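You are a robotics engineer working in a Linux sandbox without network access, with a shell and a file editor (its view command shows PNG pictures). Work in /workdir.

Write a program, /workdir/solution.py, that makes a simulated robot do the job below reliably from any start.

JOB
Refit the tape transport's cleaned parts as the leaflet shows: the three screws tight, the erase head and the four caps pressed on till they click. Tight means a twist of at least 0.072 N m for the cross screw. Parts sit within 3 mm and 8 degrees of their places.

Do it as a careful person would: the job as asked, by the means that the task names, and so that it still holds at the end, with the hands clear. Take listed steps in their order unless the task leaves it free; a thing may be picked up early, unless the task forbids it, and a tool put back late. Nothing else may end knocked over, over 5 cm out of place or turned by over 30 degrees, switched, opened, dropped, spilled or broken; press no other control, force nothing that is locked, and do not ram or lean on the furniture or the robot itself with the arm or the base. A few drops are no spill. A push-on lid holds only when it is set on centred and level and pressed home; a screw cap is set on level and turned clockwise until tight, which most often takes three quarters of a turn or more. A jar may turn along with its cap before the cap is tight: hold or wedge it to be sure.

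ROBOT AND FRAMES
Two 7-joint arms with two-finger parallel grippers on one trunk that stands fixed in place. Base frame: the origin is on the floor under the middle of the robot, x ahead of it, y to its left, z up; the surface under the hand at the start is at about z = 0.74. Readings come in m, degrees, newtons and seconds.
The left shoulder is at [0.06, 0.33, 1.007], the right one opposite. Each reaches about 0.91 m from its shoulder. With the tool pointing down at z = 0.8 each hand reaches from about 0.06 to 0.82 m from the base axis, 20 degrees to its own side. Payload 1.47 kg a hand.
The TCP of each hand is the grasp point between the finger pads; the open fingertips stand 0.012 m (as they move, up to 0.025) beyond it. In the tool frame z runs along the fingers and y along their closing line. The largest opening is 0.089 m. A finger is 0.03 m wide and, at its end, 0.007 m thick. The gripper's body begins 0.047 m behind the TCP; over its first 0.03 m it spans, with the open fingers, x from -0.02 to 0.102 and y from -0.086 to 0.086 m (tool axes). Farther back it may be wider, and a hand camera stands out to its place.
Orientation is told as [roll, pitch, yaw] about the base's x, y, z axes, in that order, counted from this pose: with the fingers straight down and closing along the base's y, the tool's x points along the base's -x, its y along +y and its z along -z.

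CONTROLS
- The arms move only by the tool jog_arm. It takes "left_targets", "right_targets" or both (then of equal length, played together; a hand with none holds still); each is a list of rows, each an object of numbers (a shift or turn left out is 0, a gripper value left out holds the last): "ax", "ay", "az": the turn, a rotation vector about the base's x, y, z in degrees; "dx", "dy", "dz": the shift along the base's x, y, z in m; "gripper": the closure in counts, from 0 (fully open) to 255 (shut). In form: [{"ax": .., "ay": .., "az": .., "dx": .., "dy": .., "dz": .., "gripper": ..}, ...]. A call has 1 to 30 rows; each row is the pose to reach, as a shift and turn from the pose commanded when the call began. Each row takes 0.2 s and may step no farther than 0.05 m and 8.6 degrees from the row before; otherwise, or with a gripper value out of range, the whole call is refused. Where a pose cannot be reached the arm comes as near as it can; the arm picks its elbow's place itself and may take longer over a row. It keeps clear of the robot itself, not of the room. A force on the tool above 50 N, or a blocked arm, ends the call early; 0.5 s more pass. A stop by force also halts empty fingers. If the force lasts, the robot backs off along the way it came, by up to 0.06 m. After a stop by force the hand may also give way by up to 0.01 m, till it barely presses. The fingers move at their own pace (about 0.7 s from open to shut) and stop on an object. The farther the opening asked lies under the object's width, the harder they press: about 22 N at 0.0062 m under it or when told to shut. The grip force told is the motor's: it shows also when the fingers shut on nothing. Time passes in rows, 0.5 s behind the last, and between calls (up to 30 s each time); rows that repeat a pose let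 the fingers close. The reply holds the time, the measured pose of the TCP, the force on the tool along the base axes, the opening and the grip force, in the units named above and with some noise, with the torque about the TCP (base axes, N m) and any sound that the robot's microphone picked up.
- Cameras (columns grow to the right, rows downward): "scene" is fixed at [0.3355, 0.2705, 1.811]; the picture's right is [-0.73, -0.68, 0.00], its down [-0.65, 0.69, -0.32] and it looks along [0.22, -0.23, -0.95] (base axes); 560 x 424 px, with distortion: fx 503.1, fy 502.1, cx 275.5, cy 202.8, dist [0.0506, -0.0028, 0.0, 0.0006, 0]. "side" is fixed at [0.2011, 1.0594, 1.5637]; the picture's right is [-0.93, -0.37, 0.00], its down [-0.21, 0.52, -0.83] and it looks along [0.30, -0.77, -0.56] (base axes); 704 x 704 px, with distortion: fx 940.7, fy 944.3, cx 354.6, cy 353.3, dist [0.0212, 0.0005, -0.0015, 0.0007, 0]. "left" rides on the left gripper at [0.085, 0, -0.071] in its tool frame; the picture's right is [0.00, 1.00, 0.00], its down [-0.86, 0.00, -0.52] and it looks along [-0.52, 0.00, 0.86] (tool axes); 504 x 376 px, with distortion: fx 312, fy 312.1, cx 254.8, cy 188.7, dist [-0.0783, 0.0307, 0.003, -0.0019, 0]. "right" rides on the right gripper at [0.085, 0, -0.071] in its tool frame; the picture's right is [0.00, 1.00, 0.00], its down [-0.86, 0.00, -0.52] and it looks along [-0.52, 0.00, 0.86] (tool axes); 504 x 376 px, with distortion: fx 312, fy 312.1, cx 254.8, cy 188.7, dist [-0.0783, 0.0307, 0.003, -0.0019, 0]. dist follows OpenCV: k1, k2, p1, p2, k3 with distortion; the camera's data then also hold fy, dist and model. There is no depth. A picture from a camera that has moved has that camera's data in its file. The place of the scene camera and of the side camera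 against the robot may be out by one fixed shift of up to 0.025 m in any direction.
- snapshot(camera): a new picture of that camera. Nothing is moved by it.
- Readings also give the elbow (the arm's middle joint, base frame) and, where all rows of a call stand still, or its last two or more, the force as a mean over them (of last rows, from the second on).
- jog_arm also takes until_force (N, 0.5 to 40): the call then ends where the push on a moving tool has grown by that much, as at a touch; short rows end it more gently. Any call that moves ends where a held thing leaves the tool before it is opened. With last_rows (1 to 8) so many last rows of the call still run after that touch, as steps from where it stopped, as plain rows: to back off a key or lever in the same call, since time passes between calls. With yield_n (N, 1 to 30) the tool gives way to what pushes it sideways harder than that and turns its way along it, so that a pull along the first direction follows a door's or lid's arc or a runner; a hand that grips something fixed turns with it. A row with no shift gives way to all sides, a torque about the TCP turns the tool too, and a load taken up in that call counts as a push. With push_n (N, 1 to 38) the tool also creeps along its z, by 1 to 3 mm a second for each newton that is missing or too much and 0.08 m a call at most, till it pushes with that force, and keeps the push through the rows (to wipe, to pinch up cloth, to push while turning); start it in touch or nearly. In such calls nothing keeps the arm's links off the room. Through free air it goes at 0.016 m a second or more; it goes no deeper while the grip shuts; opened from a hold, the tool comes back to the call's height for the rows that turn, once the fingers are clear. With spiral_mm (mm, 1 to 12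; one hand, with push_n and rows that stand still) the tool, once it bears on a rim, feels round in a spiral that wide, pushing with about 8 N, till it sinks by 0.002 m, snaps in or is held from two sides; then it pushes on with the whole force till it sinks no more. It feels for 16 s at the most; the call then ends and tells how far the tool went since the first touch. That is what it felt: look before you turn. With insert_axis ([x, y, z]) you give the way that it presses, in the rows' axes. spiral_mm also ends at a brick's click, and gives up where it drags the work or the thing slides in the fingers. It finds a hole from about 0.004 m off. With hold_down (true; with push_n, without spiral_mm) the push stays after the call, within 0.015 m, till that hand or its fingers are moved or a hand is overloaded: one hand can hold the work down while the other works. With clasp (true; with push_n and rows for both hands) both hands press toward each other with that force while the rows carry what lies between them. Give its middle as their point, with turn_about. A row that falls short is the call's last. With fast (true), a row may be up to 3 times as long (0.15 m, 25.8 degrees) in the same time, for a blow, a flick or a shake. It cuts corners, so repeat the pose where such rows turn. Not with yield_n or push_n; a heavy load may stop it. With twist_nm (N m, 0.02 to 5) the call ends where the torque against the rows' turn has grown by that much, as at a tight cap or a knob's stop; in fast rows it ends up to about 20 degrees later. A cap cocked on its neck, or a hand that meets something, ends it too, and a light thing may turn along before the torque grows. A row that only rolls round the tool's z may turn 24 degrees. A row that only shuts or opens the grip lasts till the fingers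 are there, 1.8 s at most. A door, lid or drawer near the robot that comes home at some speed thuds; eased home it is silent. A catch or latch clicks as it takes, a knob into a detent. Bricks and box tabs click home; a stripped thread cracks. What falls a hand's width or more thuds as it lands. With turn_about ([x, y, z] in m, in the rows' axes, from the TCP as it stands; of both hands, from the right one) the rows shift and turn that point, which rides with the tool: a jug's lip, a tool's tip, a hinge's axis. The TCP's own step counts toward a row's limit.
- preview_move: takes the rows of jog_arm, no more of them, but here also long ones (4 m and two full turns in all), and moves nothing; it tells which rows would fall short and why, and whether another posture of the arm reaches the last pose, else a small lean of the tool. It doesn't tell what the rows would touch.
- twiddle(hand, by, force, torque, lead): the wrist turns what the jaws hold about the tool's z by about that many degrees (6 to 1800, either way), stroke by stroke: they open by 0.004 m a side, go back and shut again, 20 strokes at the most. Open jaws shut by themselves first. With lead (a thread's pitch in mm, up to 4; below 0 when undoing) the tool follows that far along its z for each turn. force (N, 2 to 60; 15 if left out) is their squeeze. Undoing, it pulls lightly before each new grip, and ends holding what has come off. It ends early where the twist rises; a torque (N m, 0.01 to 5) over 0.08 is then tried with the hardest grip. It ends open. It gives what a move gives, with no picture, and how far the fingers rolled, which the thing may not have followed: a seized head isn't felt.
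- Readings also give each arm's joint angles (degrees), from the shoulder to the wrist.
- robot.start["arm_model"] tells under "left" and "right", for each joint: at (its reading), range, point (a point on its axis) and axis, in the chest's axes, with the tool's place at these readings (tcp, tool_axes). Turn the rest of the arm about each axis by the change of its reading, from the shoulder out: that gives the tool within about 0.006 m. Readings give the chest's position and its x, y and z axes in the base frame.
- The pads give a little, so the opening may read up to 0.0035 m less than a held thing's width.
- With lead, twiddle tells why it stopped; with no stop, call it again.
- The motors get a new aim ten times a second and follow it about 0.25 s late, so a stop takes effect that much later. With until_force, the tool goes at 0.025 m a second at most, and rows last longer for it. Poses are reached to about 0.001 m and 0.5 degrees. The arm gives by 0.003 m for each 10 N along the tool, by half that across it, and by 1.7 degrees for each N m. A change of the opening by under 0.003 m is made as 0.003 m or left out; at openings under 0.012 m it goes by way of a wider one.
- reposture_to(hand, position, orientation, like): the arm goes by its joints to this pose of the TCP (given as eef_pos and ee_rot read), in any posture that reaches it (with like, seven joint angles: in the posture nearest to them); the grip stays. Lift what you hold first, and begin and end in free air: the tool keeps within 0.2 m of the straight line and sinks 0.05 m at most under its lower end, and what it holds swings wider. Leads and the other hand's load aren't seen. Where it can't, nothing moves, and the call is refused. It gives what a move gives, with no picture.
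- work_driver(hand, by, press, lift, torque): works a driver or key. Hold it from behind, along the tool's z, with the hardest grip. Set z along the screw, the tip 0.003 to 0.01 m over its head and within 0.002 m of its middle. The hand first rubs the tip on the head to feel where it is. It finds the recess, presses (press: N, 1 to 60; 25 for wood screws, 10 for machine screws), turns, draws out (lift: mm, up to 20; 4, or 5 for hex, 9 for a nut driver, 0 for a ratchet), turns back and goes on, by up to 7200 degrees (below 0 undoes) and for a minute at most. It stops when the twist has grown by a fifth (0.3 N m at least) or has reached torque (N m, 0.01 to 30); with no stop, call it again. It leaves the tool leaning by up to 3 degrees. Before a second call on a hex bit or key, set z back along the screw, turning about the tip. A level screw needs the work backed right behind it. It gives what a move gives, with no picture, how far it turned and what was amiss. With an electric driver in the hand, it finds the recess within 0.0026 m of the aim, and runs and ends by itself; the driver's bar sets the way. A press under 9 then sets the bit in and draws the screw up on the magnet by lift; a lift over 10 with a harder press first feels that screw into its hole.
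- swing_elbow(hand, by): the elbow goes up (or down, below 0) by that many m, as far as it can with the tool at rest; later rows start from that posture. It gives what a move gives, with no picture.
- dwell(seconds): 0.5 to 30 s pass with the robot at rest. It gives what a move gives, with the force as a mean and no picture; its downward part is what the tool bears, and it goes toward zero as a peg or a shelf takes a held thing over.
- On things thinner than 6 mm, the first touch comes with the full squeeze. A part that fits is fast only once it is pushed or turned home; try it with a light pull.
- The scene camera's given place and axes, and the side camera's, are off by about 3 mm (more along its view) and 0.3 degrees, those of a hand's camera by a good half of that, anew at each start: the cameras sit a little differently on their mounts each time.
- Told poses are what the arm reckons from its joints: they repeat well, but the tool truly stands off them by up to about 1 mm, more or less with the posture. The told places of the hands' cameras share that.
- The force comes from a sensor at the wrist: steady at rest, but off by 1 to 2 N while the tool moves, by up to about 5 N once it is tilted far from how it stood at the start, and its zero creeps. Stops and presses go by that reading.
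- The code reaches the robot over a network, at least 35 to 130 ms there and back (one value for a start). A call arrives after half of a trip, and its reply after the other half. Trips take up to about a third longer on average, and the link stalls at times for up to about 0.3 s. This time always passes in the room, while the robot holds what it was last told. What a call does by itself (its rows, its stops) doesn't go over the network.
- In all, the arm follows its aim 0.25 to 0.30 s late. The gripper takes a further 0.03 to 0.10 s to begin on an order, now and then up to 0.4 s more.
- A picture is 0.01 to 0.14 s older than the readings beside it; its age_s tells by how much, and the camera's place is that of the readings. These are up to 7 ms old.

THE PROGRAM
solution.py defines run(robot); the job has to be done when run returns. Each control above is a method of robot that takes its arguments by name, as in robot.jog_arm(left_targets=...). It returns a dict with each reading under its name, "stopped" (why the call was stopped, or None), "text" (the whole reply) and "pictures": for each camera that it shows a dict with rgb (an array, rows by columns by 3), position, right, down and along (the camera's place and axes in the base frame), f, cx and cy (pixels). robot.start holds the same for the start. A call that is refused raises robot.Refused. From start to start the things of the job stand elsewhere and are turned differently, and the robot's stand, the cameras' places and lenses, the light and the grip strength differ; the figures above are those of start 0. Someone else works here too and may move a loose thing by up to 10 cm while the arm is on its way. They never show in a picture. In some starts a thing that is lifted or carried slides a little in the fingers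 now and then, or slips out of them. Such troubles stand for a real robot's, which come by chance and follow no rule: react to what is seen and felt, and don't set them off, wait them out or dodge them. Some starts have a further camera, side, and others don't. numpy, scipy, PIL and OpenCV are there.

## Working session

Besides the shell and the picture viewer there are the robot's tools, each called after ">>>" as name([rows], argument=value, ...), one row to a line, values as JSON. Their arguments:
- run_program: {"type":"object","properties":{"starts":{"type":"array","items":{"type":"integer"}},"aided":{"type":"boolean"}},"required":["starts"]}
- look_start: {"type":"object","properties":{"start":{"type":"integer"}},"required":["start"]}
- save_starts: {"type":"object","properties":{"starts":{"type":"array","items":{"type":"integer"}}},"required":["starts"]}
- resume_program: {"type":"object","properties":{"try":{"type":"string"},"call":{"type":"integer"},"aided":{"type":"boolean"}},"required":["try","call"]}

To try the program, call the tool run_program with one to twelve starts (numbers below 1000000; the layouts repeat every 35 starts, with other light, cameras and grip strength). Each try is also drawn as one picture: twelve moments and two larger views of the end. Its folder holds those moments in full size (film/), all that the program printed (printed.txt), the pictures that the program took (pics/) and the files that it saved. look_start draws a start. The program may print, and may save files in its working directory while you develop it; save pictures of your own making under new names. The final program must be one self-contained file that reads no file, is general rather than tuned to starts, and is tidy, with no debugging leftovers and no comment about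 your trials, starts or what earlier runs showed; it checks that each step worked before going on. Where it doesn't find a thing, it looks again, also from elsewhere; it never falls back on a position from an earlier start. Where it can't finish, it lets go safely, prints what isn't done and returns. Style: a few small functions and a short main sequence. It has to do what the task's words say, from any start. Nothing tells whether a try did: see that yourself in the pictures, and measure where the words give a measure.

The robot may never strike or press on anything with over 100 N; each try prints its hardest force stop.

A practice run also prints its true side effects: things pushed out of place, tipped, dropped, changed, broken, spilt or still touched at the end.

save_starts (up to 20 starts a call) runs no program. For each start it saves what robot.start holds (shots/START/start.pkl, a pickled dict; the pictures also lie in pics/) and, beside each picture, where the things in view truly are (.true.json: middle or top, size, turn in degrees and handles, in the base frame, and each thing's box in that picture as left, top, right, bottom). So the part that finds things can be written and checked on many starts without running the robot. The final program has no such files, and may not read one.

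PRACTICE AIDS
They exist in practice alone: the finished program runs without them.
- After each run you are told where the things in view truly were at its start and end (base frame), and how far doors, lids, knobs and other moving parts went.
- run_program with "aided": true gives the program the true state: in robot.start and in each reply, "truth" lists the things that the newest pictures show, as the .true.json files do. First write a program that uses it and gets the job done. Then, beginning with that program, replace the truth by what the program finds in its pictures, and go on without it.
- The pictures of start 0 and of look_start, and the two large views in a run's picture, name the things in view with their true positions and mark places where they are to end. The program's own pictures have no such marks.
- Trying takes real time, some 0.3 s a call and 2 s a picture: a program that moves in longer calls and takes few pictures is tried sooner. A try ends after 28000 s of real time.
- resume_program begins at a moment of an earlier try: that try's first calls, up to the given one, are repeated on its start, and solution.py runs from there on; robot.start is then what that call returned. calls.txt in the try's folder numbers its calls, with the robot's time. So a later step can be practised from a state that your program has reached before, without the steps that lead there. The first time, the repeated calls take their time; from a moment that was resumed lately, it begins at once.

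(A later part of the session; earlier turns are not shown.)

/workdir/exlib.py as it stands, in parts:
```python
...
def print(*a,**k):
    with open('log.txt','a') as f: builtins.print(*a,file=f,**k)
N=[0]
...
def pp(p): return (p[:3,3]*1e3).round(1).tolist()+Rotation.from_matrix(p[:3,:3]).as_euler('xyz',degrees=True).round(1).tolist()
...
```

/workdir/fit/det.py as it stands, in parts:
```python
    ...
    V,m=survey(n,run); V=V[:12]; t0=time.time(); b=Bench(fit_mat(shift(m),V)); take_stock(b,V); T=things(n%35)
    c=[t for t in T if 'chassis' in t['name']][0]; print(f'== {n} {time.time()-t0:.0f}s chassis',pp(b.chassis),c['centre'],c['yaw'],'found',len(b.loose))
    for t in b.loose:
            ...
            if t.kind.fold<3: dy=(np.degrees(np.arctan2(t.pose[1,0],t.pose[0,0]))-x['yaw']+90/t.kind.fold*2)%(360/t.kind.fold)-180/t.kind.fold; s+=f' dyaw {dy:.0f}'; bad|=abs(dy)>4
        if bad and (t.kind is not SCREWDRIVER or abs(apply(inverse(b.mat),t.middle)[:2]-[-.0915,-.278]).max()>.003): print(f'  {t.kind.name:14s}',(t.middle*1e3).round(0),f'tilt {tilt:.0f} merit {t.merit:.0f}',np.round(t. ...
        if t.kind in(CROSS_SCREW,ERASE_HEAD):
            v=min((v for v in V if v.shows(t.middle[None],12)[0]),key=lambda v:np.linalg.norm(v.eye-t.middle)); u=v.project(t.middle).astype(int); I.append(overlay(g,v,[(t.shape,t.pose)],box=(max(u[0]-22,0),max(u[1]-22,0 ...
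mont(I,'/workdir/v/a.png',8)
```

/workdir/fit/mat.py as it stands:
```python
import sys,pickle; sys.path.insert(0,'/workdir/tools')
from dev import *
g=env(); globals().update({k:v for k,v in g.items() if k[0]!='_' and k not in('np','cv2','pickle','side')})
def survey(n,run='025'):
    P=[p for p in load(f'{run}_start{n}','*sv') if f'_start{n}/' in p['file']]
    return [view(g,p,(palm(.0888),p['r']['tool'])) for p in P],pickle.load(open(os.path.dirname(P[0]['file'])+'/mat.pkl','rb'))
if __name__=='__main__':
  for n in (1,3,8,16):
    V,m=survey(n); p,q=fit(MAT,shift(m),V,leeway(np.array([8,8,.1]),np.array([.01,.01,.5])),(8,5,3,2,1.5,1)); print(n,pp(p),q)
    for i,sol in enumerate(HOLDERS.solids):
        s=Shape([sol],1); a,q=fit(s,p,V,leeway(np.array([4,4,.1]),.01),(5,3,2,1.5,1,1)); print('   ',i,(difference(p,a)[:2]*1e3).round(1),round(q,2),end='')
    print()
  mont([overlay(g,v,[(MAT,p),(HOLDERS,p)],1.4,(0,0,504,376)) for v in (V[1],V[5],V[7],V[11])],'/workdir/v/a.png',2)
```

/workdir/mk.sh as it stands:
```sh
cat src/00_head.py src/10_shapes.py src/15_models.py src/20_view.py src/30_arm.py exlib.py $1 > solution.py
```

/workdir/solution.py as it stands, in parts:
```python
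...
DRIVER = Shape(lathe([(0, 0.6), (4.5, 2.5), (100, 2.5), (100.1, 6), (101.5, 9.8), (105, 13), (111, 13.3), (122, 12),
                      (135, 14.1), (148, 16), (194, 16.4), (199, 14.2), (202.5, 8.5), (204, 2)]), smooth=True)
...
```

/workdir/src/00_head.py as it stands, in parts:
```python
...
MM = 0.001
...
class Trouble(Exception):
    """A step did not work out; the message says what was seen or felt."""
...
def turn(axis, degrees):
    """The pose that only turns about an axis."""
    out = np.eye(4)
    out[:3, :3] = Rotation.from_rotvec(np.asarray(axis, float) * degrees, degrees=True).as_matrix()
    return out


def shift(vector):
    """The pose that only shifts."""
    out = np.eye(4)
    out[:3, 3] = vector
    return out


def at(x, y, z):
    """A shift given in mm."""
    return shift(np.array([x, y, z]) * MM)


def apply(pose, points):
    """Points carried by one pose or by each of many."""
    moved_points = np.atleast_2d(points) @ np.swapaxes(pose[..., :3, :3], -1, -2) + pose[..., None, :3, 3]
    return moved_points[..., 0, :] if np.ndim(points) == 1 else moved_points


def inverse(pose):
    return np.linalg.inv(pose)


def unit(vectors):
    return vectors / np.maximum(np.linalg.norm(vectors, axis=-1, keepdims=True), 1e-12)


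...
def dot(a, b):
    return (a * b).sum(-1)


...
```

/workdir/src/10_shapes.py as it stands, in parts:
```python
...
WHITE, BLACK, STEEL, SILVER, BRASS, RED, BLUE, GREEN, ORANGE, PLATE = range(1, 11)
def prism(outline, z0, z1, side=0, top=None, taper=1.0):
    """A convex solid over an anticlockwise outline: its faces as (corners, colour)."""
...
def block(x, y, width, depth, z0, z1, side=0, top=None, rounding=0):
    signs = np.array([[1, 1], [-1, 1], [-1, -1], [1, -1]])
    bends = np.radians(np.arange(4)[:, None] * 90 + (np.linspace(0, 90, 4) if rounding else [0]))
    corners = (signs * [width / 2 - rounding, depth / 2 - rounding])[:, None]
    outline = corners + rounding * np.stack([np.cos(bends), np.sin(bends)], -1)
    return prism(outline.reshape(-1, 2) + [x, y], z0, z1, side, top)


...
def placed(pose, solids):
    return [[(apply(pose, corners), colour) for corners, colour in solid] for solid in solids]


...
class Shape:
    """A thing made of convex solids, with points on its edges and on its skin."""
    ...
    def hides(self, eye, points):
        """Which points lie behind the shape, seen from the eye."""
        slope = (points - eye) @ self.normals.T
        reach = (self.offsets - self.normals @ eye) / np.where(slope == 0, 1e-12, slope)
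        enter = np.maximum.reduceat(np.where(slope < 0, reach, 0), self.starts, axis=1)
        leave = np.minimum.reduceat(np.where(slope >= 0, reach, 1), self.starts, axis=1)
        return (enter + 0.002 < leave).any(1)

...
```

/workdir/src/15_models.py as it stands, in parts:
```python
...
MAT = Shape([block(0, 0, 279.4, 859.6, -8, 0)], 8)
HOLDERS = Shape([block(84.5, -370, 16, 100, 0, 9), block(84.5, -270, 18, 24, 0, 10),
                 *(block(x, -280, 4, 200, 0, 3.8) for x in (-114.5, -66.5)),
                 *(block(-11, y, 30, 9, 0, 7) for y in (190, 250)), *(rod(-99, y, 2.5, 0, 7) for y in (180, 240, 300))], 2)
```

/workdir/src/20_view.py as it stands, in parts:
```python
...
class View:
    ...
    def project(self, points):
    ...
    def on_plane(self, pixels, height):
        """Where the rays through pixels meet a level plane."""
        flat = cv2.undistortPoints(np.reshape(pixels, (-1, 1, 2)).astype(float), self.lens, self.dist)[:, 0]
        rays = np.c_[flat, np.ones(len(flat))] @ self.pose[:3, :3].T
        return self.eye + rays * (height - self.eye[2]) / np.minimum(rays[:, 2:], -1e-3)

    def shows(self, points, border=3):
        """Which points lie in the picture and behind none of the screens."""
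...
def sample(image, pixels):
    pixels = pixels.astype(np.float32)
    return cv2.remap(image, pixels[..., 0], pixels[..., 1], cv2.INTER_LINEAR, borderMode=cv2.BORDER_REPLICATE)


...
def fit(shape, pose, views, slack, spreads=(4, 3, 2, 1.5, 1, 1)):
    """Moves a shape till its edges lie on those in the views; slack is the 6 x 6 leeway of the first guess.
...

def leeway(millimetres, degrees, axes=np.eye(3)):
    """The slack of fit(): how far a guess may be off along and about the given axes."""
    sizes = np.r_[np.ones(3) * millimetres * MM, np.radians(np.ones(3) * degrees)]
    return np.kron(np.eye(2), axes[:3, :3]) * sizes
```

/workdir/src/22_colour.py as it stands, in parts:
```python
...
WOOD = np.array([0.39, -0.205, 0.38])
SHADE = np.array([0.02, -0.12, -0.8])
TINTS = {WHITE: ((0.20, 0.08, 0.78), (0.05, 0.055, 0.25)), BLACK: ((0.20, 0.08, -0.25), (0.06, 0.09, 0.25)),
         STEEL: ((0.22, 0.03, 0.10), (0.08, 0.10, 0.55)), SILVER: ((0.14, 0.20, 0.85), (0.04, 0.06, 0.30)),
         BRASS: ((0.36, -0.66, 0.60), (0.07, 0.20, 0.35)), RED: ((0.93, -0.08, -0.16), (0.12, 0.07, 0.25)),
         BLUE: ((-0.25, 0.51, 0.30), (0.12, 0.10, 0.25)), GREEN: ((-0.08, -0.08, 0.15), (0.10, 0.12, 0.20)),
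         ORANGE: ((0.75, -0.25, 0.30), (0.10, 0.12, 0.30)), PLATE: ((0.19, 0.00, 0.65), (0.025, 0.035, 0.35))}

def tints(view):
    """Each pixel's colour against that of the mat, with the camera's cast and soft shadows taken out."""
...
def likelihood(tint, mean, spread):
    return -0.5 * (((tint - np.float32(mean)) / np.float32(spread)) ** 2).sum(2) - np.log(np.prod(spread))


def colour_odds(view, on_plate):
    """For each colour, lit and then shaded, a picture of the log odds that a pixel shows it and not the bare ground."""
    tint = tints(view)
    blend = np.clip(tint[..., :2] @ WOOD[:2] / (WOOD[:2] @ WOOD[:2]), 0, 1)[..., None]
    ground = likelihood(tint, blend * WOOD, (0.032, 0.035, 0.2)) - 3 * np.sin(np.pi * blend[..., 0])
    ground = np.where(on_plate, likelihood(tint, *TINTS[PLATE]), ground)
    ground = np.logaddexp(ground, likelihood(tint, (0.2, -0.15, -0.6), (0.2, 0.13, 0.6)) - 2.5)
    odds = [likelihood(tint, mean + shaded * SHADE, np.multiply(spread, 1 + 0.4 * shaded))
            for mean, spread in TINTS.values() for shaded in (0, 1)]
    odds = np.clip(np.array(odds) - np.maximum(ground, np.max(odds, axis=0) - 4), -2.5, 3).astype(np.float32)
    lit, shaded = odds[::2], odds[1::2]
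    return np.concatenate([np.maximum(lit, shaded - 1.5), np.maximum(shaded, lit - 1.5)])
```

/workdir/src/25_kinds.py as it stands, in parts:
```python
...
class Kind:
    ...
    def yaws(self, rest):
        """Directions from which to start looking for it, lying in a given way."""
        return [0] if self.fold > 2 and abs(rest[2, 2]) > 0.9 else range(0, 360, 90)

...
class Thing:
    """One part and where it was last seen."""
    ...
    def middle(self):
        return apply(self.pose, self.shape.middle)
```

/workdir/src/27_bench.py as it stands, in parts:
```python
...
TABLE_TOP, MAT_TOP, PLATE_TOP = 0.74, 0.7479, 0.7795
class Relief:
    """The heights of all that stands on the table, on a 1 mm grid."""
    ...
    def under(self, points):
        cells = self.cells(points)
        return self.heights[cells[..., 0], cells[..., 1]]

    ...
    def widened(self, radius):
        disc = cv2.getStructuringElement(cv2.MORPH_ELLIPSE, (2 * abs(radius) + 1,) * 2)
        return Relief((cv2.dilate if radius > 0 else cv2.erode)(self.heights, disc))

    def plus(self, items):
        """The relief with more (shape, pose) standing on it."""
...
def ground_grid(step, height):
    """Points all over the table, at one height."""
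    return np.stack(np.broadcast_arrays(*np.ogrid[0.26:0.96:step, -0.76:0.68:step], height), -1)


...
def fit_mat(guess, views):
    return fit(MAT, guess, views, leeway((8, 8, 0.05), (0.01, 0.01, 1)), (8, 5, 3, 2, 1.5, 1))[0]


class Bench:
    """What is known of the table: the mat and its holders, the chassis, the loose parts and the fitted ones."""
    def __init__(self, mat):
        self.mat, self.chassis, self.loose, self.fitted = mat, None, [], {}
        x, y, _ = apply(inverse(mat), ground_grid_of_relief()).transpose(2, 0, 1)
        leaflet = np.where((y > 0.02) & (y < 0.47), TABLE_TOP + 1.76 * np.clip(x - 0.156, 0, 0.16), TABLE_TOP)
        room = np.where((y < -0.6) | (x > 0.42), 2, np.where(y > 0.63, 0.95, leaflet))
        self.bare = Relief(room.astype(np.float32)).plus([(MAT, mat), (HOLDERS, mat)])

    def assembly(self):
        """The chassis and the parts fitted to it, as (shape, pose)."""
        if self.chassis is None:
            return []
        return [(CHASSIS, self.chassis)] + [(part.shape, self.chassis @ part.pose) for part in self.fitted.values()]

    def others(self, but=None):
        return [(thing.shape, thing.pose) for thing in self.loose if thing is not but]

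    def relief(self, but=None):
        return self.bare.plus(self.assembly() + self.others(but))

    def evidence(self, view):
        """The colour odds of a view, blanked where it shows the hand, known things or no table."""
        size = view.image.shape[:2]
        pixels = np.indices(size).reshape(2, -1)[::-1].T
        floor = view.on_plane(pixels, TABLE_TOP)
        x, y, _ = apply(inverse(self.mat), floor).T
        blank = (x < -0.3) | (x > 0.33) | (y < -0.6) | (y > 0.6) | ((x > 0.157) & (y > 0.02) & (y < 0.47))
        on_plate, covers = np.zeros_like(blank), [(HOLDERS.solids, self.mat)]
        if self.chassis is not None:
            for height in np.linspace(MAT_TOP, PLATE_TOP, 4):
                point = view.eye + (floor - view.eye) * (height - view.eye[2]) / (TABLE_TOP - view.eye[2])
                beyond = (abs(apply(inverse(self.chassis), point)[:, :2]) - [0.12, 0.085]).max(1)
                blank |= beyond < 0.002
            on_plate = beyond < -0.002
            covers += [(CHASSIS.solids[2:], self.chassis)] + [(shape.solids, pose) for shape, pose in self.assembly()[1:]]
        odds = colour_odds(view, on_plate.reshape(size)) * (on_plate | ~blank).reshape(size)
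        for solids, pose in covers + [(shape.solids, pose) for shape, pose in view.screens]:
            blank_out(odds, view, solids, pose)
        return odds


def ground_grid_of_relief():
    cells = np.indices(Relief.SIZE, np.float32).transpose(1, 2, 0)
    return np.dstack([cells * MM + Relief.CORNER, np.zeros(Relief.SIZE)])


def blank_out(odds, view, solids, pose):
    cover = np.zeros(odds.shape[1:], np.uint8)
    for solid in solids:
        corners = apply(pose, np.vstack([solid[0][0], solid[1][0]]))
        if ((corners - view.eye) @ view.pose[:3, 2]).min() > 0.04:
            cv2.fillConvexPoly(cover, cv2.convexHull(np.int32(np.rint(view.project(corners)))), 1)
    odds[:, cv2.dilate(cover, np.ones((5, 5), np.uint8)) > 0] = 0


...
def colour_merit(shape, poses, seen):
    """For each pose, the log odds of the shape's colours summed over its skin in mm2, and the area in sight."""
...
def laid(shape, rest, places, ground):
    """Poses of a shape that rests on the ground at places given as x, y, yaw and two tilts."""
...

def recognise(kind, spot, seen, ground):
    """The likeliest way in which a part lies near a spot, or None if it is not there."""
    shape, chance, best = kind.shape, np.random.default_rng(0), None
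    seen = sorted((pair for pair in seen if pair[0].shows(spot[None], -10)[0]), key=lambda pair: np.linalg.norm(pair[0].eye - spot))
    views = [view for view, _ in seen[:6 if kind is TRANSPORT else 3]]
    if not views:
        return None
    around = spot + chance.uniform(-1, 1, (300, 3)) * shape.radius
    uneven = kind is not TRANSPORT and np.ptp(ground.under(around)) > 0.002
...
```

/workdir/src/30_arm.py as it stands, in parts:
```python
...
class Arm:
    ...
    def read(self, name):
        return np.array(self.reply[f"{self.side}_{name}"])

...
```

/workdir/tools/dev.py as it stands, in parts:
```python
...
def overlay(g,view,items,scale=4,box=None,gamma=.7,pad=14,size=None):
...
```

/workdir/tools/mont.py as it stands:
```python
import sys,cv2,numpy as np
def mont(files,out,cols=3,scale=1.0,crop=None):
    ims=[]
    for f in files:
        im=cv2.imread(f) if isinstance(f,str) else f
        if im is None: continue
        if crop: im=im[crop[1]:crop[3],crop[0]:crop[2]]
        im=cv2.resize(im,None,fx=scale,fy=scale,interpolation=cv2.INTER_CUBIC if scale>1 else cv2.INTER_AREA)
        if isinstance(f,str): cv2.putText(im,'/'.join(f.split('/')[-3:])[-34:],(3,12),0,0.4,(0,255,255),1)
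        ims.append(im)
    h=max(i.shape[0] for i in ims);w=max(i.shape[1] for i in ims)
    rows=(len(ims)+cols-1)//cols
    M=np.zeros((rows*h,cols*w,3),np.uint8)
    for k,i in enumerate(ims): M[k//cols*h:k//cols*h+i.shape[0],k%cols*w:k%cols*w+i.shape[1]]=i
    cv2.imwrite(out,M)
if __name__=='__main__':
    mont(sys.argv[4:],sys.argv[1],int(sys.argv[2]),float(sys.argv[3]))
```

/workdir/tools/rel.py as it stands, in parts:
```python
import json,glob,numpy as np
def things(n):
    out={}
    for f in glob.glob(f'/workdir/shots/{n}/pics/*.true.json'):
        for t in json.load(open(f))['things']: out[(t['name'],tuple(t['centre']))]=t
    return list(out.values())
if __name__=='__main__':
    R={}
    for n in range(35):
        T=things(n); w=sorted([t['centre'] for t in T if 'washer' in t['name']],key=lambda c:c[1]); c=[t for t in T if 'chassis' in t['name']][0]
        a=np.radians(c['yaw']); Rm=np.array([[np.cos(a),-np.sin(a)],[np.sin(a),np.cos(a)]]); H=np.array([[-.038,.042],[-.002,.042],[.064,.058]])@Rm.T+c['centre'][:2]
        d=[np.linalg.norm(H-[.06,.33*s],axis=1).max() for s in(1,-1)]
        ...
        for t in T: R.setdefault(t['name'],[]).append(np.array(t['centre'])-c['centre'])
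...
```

View /workdir/v/a.png

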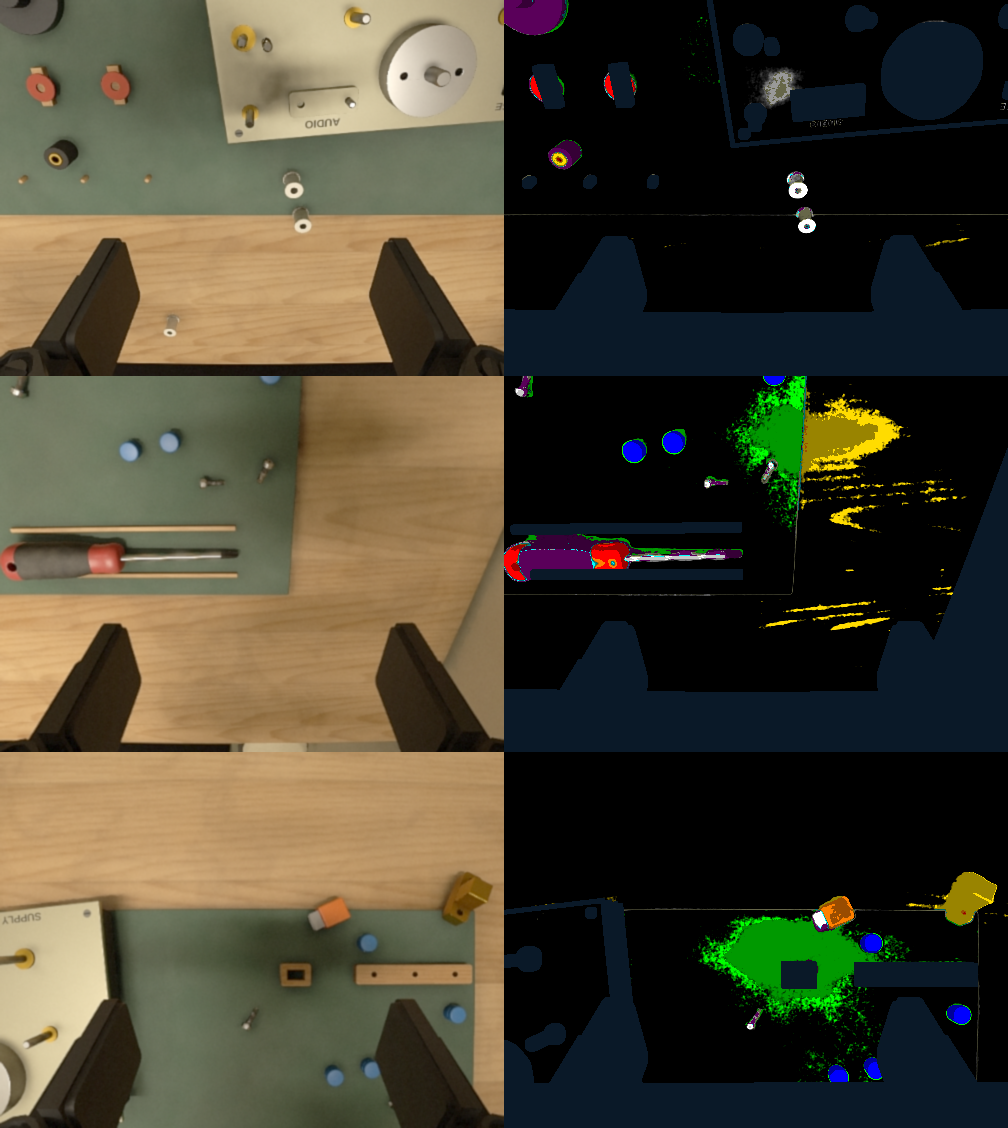

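```bash
cd /workdir; python - <<'E'
s=open('src/22_colour.py').read()
a=s.index('    ground = likelihood(tint, blend'); b=s.index('    odds = [likelihood')
s=s[:a]+'''    bare = np.where(on_plate[..., None], TINTS[PLATE][0], blend * WOOD)
    ground = np.logaddexp(likelihood(tint, bare, (0.032, 0.035, 0.2)), likelihood(tint, bare + SHADOW, (0.04, 0.07, 0.3)))
    ground -= 3 * np.sin(np.pi * blend[..., 0]) * ~on_plate
    ground = np.logaddexp(ground, likelihood(tint, (0.2, -0.15, -0.6), (0.2, 0.13, 0.6)) - 2.5)
'''+s[b:]
s=s.replace("SHADE = np.array([0.02, -0.12, -0.8])","SHADE, SHADOW = np.array([0.02, -0.12, -0.8]), np.array([0.02, -0.1, -0.35])")
open('src/22_colour.py','w').write(s)

s=open('src/15_models.py').read()
s+='''
SURROUNDINGS = Shape(placed(turn(X, 90), [prism([(156, -8), (330, -8), (330, 298)], -465, -24)])
                     + [block(0, -700, 1200, 200, -8, 1200), block(520, 0, 200, 2000, -8, 1200), block(0, 730, 1200, 200, -8, 200)], 99)
'''
open('src/15_models.py','w').write(s)

s=open('src/27_bench.py').read()
a=s.index('        x, y, _ = apply(inverse(mat), ground_grid_of'); b=s.index('    def assembly')
s=s[:a]+'''        table = Relief(np.full(Relief.SIZE, TABLE_TOP, np.float32))
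        self.bare = table.plus([(MAT, mat), (HOLDERS, mat), (SURROUNDINGS, mat)])

'''+s[b:]
a=s.index('        x, y, _ = apply(inverse(self.mat), floor).T'); b=s.index('        on_plate, covers')
s=s[:a]+'''        back = inverse(self.mat)
        blank = (apply(back, floor)[:, 0] < -0.3) | SURROUNDINGS.hides(apply(back, view.eye), apply(back, floor))
'''+s[b:]
a=s.index('def ground_grid_of_relief'); b=s.index('def blank_out')
s=s[:a]+s[b:]
a=s.index('def recognise')
s=s[:a]+'''def settle(shape, rest, spot, yaw, seen, ground, uneven):
    """The place near a spot where a resting shape best suits the colours seen."""
    chance = np.random.default_rng(0)
    spread = np.array([0.004 + shape.radius / 4] * 2 + [30] + [11 * uneven] * 2)
    places = np.array([[*spot[:2], yaw, 0, 0]] * 12)
    for _ in range(8):
        places = np.vstack([places, np.repeat(places, 6, 0) + chance.normal(size=(72, 5)) * spread])
        merit, area = colour_merit(shape, laid(shape, rest, places, ground), seen)
        order = np.argsort(area.mean() * np.hypot(*places[:, 3:].T) / 150 - merit)[:12]
        places, spread = places[order], spread * 0.68
    return places[:1] if merit[order[0]] > 0.4 * area[order[0]] else None


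def recognise(kind, spot, seen, ground):
    """The likeliest way in which a part lies near a spot, or None if it is not there."""
    shape, big, best = kind.shape, kind.shape.radius > 0.05, None
    seen = [pair for pair in seen if pair[0].shows(spot[None], -10 - 100 * big)[0]]
    seen = sorted(seen, key=lambda pair: np.linalg.norm(pair[0].eye - spot))[:3 + 3 * big]
    if not seen:
        return None
    around = spot + np.random.default_rng(0).uniform(-1, 1, (300, 3)) * shape.radius
    uneven = not big and np.ptp(ground.under(around)) > 0.002
    for rest, yaw in ((rest, yaw) for rest in kind.rests for yaw in kind.yaws(rest)):
        place = settle(shape, rest, spot, yaw, seen, ground, uneven)
        if place is None:
            continue
        flat = not uneven or np.ptp(ground.under(apply(laid(shape, rest, place, ground)[0], shape.feet))) < 0.002
        pose = laid(shape, rest, place * [1, 1, 1, not flat, not flat], ground)[0]
        slack = leeway((2 + 4 * big, 2 + 4 * big, 0.2), (0.1, 0.1, 10)) if flat else leeway((2, 2, 1.5), 8)
        pose, agreement = fit(shape, pose, [view for view, _ in seen], slack, (12, 9, 6, 4, 4)[:5 * big] + (3, 2, 1.5, 1))
        merit, area = (value[0] for value in colour_merit(shape, pose[None], seen))
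        total = (merit + 6 * shape.gap / MM * (agreement - 0.25).sum()) / len(seen)
        if agreement.mean() > 0.24 and merit > 0.6 * area and (best is None or total > best.merit):
            best = Thing(kind, pose, total)
            best.note = agreement.mean(), merit / area, flat  # dev
    return best


def hot_spots(kind, seen, ground, count):
    """Where the main colour of a part shows most."""
    shape, grid = kind.shape, ground_grid(0.002, 0.0)
    grid[..., 2] = np.minimum(ground.under(grid), PLATE_TOP) + (0.032 if kind is TRANSPORT else min(shape.radius / 2, 0.01))
    colour = np.bincount(shape.skin_colours - 1, np.maximum(shape.skin_areas @ kind.rests[0][2, :3], 0)).argmax()
    total, looks = np.zeros((2, *grid.shape[:2]), np.float32)
    for view, odds in seen:
        columns, rows = np.float32(view.project(grid)).transpose(2, 0, 1)
        values = cv2.remap(odds[colour::len(TINTS)].max(0), columns, rows, cv2.INTER_NEAREST)
        total, looks = total + np.maximum(values, -1), looks + (values != 0)
    heat = cv2.GaussianBlur(total / np.maximum(looks, 1.5), (0, 0), min(shape.radius / 0.008, 8 + 20 * (kind is TRANSPORT)))
    for _ in range(count):
        spot = grid.reshape(-1, 3)[heat.argmax()]
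        if heat.max() < 0.1:
            return
        heat[np.linalg.norm(grid[..., :2] - spot[:2], axis=2) < 1.1 * shape.radius] = 0
        yield spot


def find_all(wanted, seen, ground):
    """Finds parts of the wanted kinds, the plainest first, and blanks them out of what was seen."""
    def support(thing):
        return colour_merit(thing.shape, thing.pose[None], seen)[0][0]

    candidates = [recognise(kind, spot, seen, ground) for kind in dict.fromkeys(wanted)
                  for spot in hot_spots(kind, seen, ground, 2 * wanted.count(kind) + 1)]
    found = []
    for thing, first in [(thing, support(thing)) for thing in sorted(filter(None, candidates), key=lambda thing: -thing.merit)]:
        if sum(other.kind is thing.kind for other in found) < wanted.count(thing.kind) and support(thing) > 0.6 * first > 0:
            found.append(thing)
            for view, odds in seen:
                blank_out(odds, view, thing.shape.solids, thing.pose)
    return found


def take_stock(bench, views):
    """Finds the chassis and all loose parts anew."""
    bench.chassis, bench.loose = None, []
    found = find_all([TRANSPORT], [(view, bench.evidence(view)) for view in views], bench.bare)
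    if not found:
        raise Trouble("the chassis is not in sight")
    bench.chassis = found[0].pose
    seen, ground = [(view, bench.evidence(view)) for view in views], bench.relief().widened(-1)
    for kinds in (LOOSE_KINDS[:-1], LOOSE_KINDS, LOOSE_KINDS):
        bench.loose += find_all([kind for kind in kinds for _ in range(bench.missing(kind))], seen, ground)
'''
s=s.replace('''    def others(self''','''    def missing(self, kind):
        return kind.count - sum(part.kind is kind for part in [*self.loose, *self.fitted.values()])

    def others(self''')
open('src/27_bench.py','w').write(s)
s=open('fit/det.py').read()
s=s.replace("v=min((v for v in V if v.shows(t.middle[None],12)[0]),key=lambda v:np.linalg.norm(v.eye-t.middle))","v=min(V,key=lambda v:np.linalg.norm(v.eye-t.middle)+(not v.shows(t.middle[None],12)[0]))").replace("mont(I,'/workdir/v/a.png',8)","mont(I,'/workdir/v/'+os.environ.get('O','a')+'.png',8)")
s=s.replace("'found',len(b.loose))","'missing',[k.name for k in LOOSE_KINDS for _ in range(b.missing(k))])")
s=s.replace("        if bad and (","        if t.kind in(CROSS_SCREW,ERASE_HEAD) and len(sys.argv)<4: print(f'    {t.kind.name[:5]}',(t.middle*1e3).round(0).astype(int),f'{tilt:.0f} m{t.merit:.0f}',np.round(t.note,2))\n        elif bad and (")
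open('fit/det.py','w').write(s)
E
export OMP_NUM_THREADS=1; (O=a python fit/det.py 025 1,9,3 > /tmp/d1.txt 2>&1 & O=b python fit/det.py 025 6,7,8 > /tmp/d2.txt 2>&1; wait); cat /tmp/d1.txt /tmp/d2.txt; python tools/mont.py v/c.png 1 1 v/a.png v/b.png
```

```text
== 1 62s chassis [720.4, -117.7, 779.9, -0.1, 0.0, 95.7] [0.72, -0.118, 0.781] 96.0 missing ['guide roller']
  screwdriver    [ 589. -386.  761.] tilt 87 merit 3343 [0.27 1.52 1.  ] 
    erase [ 808 -407  755] 84 m1606 [0.48 2.34 0.  ]
  thrust washer  [664.  80. 757.] tilt 5 merit 433 [0.55 2.85 0.  ] err [0.9 0.5 1. ] true tilt 0 yaw -90.0
    screw [ 648 -473  751] 82 m183 [0.39 1.14 1.  ]
    screw [ 722 -343  751] 83 m120 [0.29 1.28 1.  ]
    screw [ 565 -295  760] 42 m46 [0.3  1.96 0.  ]
== 9 68s chassis [663.3, -109.4, 779.3, -0.0, -0.0, -90.0] [0.663, -0.11, 0.781] -90.0 missing ['guide roller', 'guide roller']
  screwdriver    [ 541. -388.  761.] tilt 87 merit 2737 [0.31 1.19 1.  ] 
    erase [ 681 -453  755] 90 m625 [0.44 1.78 1.  ]
  retaining cap  [ 781. -469.  747.] tilt 90 merit 480 [0.42 2.25 1.  ] err [ 0.6  0.7 -0.1] true tilt 86 yaw -112.0
    screw [391 -19 743] 83 m156 [0.39 0.82 1.  ]
    screw [ 668 -519  751] 83 m126 [0.35 0.96 1.  ]
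    screw [ 668 -334  751] 82 m125 [0.31 1.11 1.  ]
== 3 61s chassis [644.2, 5.0, 778.9, -0.1, 0.0, 2.1] [0.644, 0.005, 0.781] 2.0 missing ['screw', 'screw']
  screwdriver    [ 539. -288.  761.] tilt 87 merit 3313 [0.24 1.52 1.  ] 
    erase [ 656 -382  755] 90 m1075 [0.35 1.67 1.  ]
    screw [ 733 -431  751] 82 m195 [0.35 1.42 1.  ]
== 6 58s chassis [556.0, -129.6, 779.4, -0.1, 0.0, -164.1] [0.556, -0.13, 0.781] -164.0 missing []
  screwdriver    [ 539. -437.  761.] tilt 87 merit 3407 [0.27 1.54 1.  ] 
    erase [ 778 -198  747] 90 m1420 [0.46 2.06 1.  ]
    screw [ 732 -591  756] 154 m191 [0.43 1.25 0.  ]
    screw [ 715 -282  751] 82 m160 [0.36 1.03 1.  ]
    screw [ 684 -425  751] 83 m129 [0.39 1.16 1.  ]
== 7 59s chassis [663.1, -159.7, 780.1, -0.0, 0.0, -90.0] [0.663, -0.16, 0.781] -90.0 missing []
  screwdriver    [ 538. -436.  761.] tilt 87 merit 3264 [0.28 1.46 1.  ] 
    erase [ 751 -439  754] 87 m1462 [0.48 2.02 0.  ]
    screw [ 624 -379  751] 82 m137 [0.39 0.85 1.  ]
    screw [ 746 -475  751] 82 m127 [0.36 1.29 1.  ]
    screw [ 528 -446  751] 82 m23 [0.26 1.88 1.  ]
== 8 64s chassis [672.3, -68.2, 779.7, -0.0, -0.1, 88.8] [0.672, -0.068, 0.781] 89.0 missing []
    erase [ 560 -158  755] 90 m1320 [0.41 1.85 1.  ]
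    screw [ 751 -448  751] 82 m192 [0.41 1.11 1.  ]
    screw [ 682 -333  751] 82 m134 [0.43 1.01 1.  ]
    screw [ 745 -293  751] 82 m2 [0.24 1.86 1.  ]
```

View /workdir/v/c.png

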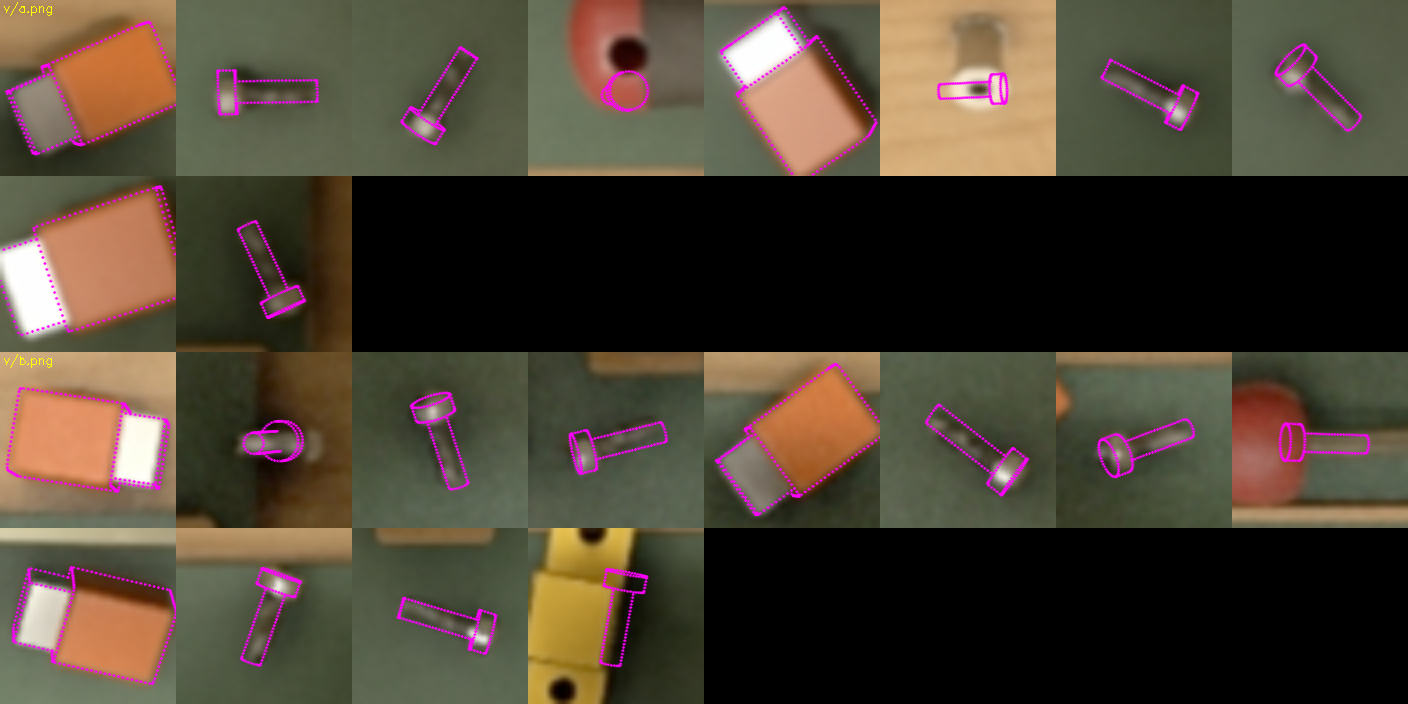

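```bash
cd /workdir; cat > fit/dbg2.py <<'E'
import sys,time; sys.path.insert(0,'/workdir/fit')
from mat import *
from rel import things
import collections
S=collections.defaultdict(list); I=[]
SC={1:[(648,-473),(722,-343)],9:[(668,-519),(668,-334)],3:[(733,-431)],6:[(715,-282),(684,-425)],7:[(624,-379),(746,-475)],8:[(751,-448),(682,-333)]}
ER={1:(808,-407),9:(681,-453),3:(656,-382),6:(778,-198),7:(751,-439),8:(560,-158)}
def stats(k,p,V,TT,tag):
    for v,tt in zip(V,TT):
        P=apply(p,k.shape.skin_points); N=unit(k.shape.skin_areas@p[:3,:3].T); f=dot(N,unit(v.eye-P))
        ok=v.shows(P)&(f>.5)&~k.shape.hides(apply(inverse(p),v.eye),k.shape.skin_points)
        if not ok.any(): continue
        c=sample(tt,v.project(P[ok])[None])[0]
        for col,top,x,q in zip(k.shape.skin_colours[ok],N[ok,2]>.5,c,k.shape.skin_points[ok]): S[k.name,col,top,tag(q)].append(x)
for n in SC:
    V,m=survey(n); V=V[:12]; TT=[tints(v) for v in V]; b=Bench(fit_mat(shift(m),V)); seen=[(v,b.evidence(v)) for v in V]; gr=b.relief().widened(-1)
    for xy in SC[n]: stats(CROSS_SCREW,recognise(CROSS_SCREW,np.array([*xy,751])*MM,seen,gr).pose,V,TT,lambda q:q[2]>.016)
    stats(ERASE_HEAD,recognise(ERASE_HEAD,np.array([*ER[n],751])*MM,seen,gr).pose,V,TT,lambda q:0)
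    p=b.mat@at(-91.8,-380,6.5)@turn(Z,89.75)@turn(Y,86.84); p,q=fit(DRIVER,p,V[6:8],leeway((5,5,.5),(.3,.3,3)),(8,6,4,3,2,1.5,1)); print(n,pp(inverse(b.mat)@p),q.mean().round(2))
    stats(SCREWDRIVER,p,V,TT,lambda q:0); I.append(overlay(g,V[7],[(DRIVER,p)],2))
    T=things(n); print('  x_rel',min(apply(inverse(b.mat),np.array(t['centre']))[0] for t in T).round(3))
for key in sorted(S):
    a=np.array(S[key]); print(f'{key[0]:14s}',key[1],'top ' if key[2] else 'side',key[3],len(a),*[np.percentile(a[:,i],[10,50,90]).round(2) for i in range(3)])
mont(I,'/workdir/v/a.png',2)
R=[]
for n in range(35):
    T=things(n); w=[t['centre'] for t in T if 'washer' in t['name']]
    if len(w)==2: R+=[np.array(t['centre'])-np.mean(w,0)+[-.011,.22,0] for t in T]
R=np.array(R); print(np.sort(R[:,0])[[0,1,2,3,5,10,-10,-5,-2,-1]].round(3),np.sort(R[:,1])[[0,1,2,5,-5,-2,-1]].round(3))
E
python fit/dbg2.py
```

```text
1 [-90.5, -380.8, 6.6, 0.1, 86.9, 90.3] 0.45
  x_rel -0.314
9 [-90.9, -380.2, 6.6, 0.1, 86.9, 90.2] 0.44
  x_rel -0.214
3 [-91.1, -381.2, 6.5, -0.1, 86.9, 90.0] 0.44
  x_rel -0.158
6 [-90.6, -380.6, 6.6, 0.1, 86.9, 90.2] 0.48
  x_rel -0.159
7 [-90.6, -379.9, 6.6, 0.1, 86.9, 90.3] 0.48
  x_rel -0.153
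8 [-90.7, -380.0, 6.6, 0.1, 86.9, 90.3] 0.5
  x_rel -0.16
erase head     3 side 0 84 [-0.08  0.08  0.39] [-0.21 -0.07  0.01] [-0.55 -0.13  0.25]
erase head     3 top  0 526 [0.11 0.2  0.36] [0.02 0.12 0.27] [0.13 0.54 1.16]
erase head     9 side 0 73 [0.38 0.81 0.92] [-0.66 -0.45 -0.06] [-0.73 -0.36  0.01]
erase head     9 top  0 1758 [0.59 0.75 0.86] [-0.7  -0.34 -0.06] [0.05 0.19 0.48]
screw          3 side False 516 [0.05 0.14 0.22] [-0.15 -0.07  0.05] [-0.77 -0.46 -0.08]
screw          3 side True 224 [0.03 0.16 0.37] [-0.49 -0.09  0.06] [-0.57 -0.25  0.28]
screw          3 top  False 2467 [0.1  0.18 0.23] [-0.11 -0.    0.09] [-0.5  -0.17  0.15]
screw          3 top  True 518 [0.13 0.18 0.25] [-0.08  0.06  0.18] [-0.14  0.29  0.78]
screwdriver    2 side 0 594 [0.25 0.28 0.34] [-0.14 -0.06 -0.01] [-1.22 -0.94 -0.65]
screwdriver    2 top  0 2027 [0.18 0.21 0.26] [0.01 0.07 0.12] [-0.51 -0.29 -0.06]
screwdriver    3 side 0 618 [0.17 0.23 0.28] [-0.17 -0.09  0.  ] [-0.68 -0.12  0.04]
screwdriver    3 top  0 1541 [0.14 0.21 0.28] [-0.12 -0.03  0.18] [-0.66  0.11  0.62]
screwdriver    6 side 0 627 [0.97 1.18 1.32] [-0.23 -0.12 -0.05] [-1.04 -0.8  -0.58]
screwdriver    6 top  0 1410 [0.31 0.92 1.16] [-0.04  0.06  0.13] [-0.57 -0.22  0.13]
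[-0.314 -0.286 -0.279 -0.276 -0.271 -0.246  0.158  0.161  0.169  0.169] [-0.449 -0.449 -0.449 -0.448  0.487  0.49   0.502]
```

View /workdir/v/a.png

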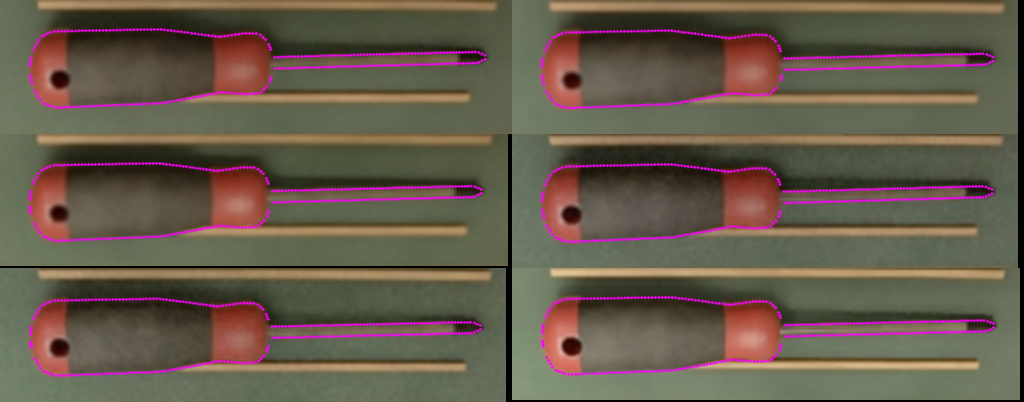

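```bash
cd /workdir; python - <<'E'
import sys; sys.path.insert(0,'/workdir/fit')
from mat import *
for n in (1,9,3):
    V,m=survey(n); b=fit_mat(shift(m),V[:12]); v=V[2]; col=v.image[300:,200:300].mean((1,2)); r=300+np.argmax(col<.5*col[0]); print(apply(inverse(b),v.on_plane([[250,r]],.74)),b[:3,3])
s=open('src/22_colour.py').read()
s=s.replace("STEEL: ((0.22, 0.03, 0.10), (0.08, 0.10, 0.55))","STEEL: ((0.19, 0.03, 0.10), (0.06, 0.085, 0.45))").replace("ORANGE: ((0.75, -0.25, 0.30), (0.10, 0.12, 0.30))","ORANGE: ((0.74, -0.36, 0.22), (0.11, 0.22, 0.25))")
a=s.index('def colour_odds'); b=s.index('    odds = [likelihood')
s=s[:a]+'''def colour_odds(view, off_mat, on_plate):
    """For each colour, lit and then shaded, a picture of the log odds that a pixel shows it and not the bare ground."""
    tint, square = tints(view), np.ones((7, 7), np.uint8)
    blend = np.clip(tint[..., :2] @ WOOD[:2] / (WOOD[:2] @ WOOD[:2]), cv2.erode(off_mat, square), cv2.dilate(off_mat, square))
    bare = np.where(on_plate[..., None], TINTS[PLATE][0], blend[..., None] * WOOD)
    ground = np.logaddexp(likelihood(tint, bare, (0.032, 0.035, 0.2)), likelihood(tint, bare + SHADOW, (0.04, 0.07, 0.3)))
    ground = np.logaddexp(ground, likelihood(tint, bare + 2.5 * SHADOW, (0.13, 0.13, 0.5)) - 1.5)
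'''+s[b:]
open('src/22_colour.py','w').write(s)
s=open('src/27_bench.py').read()
s=s.replace("(apply(back, floor)[:, 0] < -0.3)","(apply(back, floor)[:, 0] < -0.345)")
s=s.replace("        odds = colour_odds(view, on_plate.reshape(size))","""        off_mat = np.uint8(~MAT.hides(apply(back, view.eye), apply(back, floor) - 0.001 * Z))
        odds = colour_odds(view, off_mat.reshape(size), on_plate.reshape(size))""")
s=s.replace('''        slack = leeway((2 + 4 * big, 2 + 4 * big, 0.2), (0.1, 0.1, 10)) if flat else leeway((2, 2, 1.5), 8)
        pose, agreement = fit(shape, pose, [view for view, _ in seen], slack, (12, 9, 6, 4, 4)[:5 * big] + (3, 2, 1.5, 1))
''','''        slack = leeway((3, 3, 0.2), (0.1, 0.1, 10)) if flat else leeway((2, 2, 1.5), 8)
        pose, agreement = best_fit(shape, pose, [view for view, _ in seen], slack, 5 * big)
''')
open('src/27_bench.py','w').write(s)
s=open('src/20_view.py').read()
s=s.replace('''def leeway(''','''def best_fit(shape, pose, views, slack, millimetres):
    """The best of the fits from a guess and from places so far around it."""
    offsets = [(0, 0)] + [(1, 0), (-1, 0), (0, 1), (0, -1)] * (millimetres > 0)
    spreads = (6, 4, 4) * (millimetres > 3) + (3, 2, 1.5, 1, 1)
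    return max((fit(shape, at(*np.multiply(offset, millimetres), 0) @ pose, views, slack, spreads) for offset in offsets),
               key=lambda result: result[1].sum())


def leeway(''')
open('src/20_view.py','w').write(s)
E
cat > fit/det2.sh <<'E'
export OMP_NUM_THREADS=1; (O=a python fit/det.py ${3:-025} $1 > /tmp/d1.txt 2>&1 & O=b python fit/det.py ${3:-025} $2 > /tmp/d2.txt 2>&1; wait); cat /tmp/d1.txt /tmp/d2.txt; python tools/mont.py v/c.png 1 1 v/a.png v/b.png
E
sh fit/det2.sh 1,9,3 6,7,8
```

```text
[[-0.4228  0.0886 -0.008 ]] [ 0.6743 -0.1093  0.748 ]
[[-0.4222  0.0939 -0.008 ]] [ 0.6241 -0.1097  0.748 ]
[[-0.4222  0.0841 -0.008 ]] [ 0.6242 -0.01    0.748 ]
Traceback (most recent call last):
  File "/workdir/fit/det.py", line 6, in <module>
    V,m=survey(n,run); V=V[:12]; t0=time.time(); b=Bench(fit_mat(shift(m),V)); take_stock(b,V); T=things(n%35)
                                                                               ~~~~~~~~~~^^^^^
  File "/workdir/src/27_bench.py", line 224, in take_stock
    found = find_all([TRANSPORT], [(view, bench.evidence(view)) for view in views], bench.bare)
  File "/workdir/src/27_bench.py", line 210, in find_all
    candidates = [recognise(kind, spot, seen, ground) for kind in dict.fromkeys(wanted)
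                  ~~~~~~~~~^^^^^^^^^^^^^^^^^^^^^^^^^^
  File "/workdir/src/27_bench.py", line 177, in recognise
    pose, agreement = best_fit(shape, pose, [view for view, _ in seen], slack, 5 * big)
                      ~~~~~~~~^^^^^^^^^^^^^^^^^^^^^^^^^^^^^^^^^^^^^^^^^^^^^^^^^^^^^^^^^
  File "/workdir/src/20_view.py", line 95, in best_fit
    offsets = [(0, 0)] + [(1, 0), (-1, 0), (0, 1), (0, -1)] * (millimetres > 0)
                         ~~~~~~~~~~~~~~~~~~~~~~~~~~~~~~~~~~~^~~~~~~~~~~~~~~~~~~
TypeError: can't multiply sequence by non-int of type 'numpy.bool'
Traceback (most recent call last):
  File "/workdir/fit/det.py", line 6, in <module>
    V,m=survey(n,run); V=V[:12]; t0=time.time(); b=Bench(fit_mat(shift(m),V)); take_stock(b,V); T=things(n%35)
                                                                               ~~~~~~~~~~^^^^^
  File "/workdir/src/27_bench.py", line 224, in take_stock
    found = find_all([TRANSPORT], [(view, bench.evidence(view)) for view in views], bench.bare)
  File "/workdir/src/27_bench.py", line 210, in find_all
    candidates = [recognise(kind, spot, seen, ground) for kind in dict.fromkeys(wanted)
                  ~~~~~~~~~^^^^^^^^^^^^^^^^^^^^^^^^^^
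  File "/workdir/src/27_bench.py", line 177, in recognise
    pose, agreement = best_fit(shape, pose, [view for view, _ in seen], slack, 5 * big)
                      ~~~~~~~~^^^^^^^^^^^^^^^^^^^^^^^^^^^^^^^^^^^^^^^^^^^^^^^^^^^^^^^^^
  File "/workdir/src/20_view.py", line 95, in best_fit
    offsets = [(0, 0)] + [(1, 0), (-1, 0), (0, 1), (0, -1)] * (millimetres > 0)
                         ~~~~~~~~~~~~~~~~~~~~~~~~~~~~~~~~~~~^~~~~~~~~~~~~~~~~~~
TypeError: can't multiply sequence by non-int of type 'numpy.bool'
```

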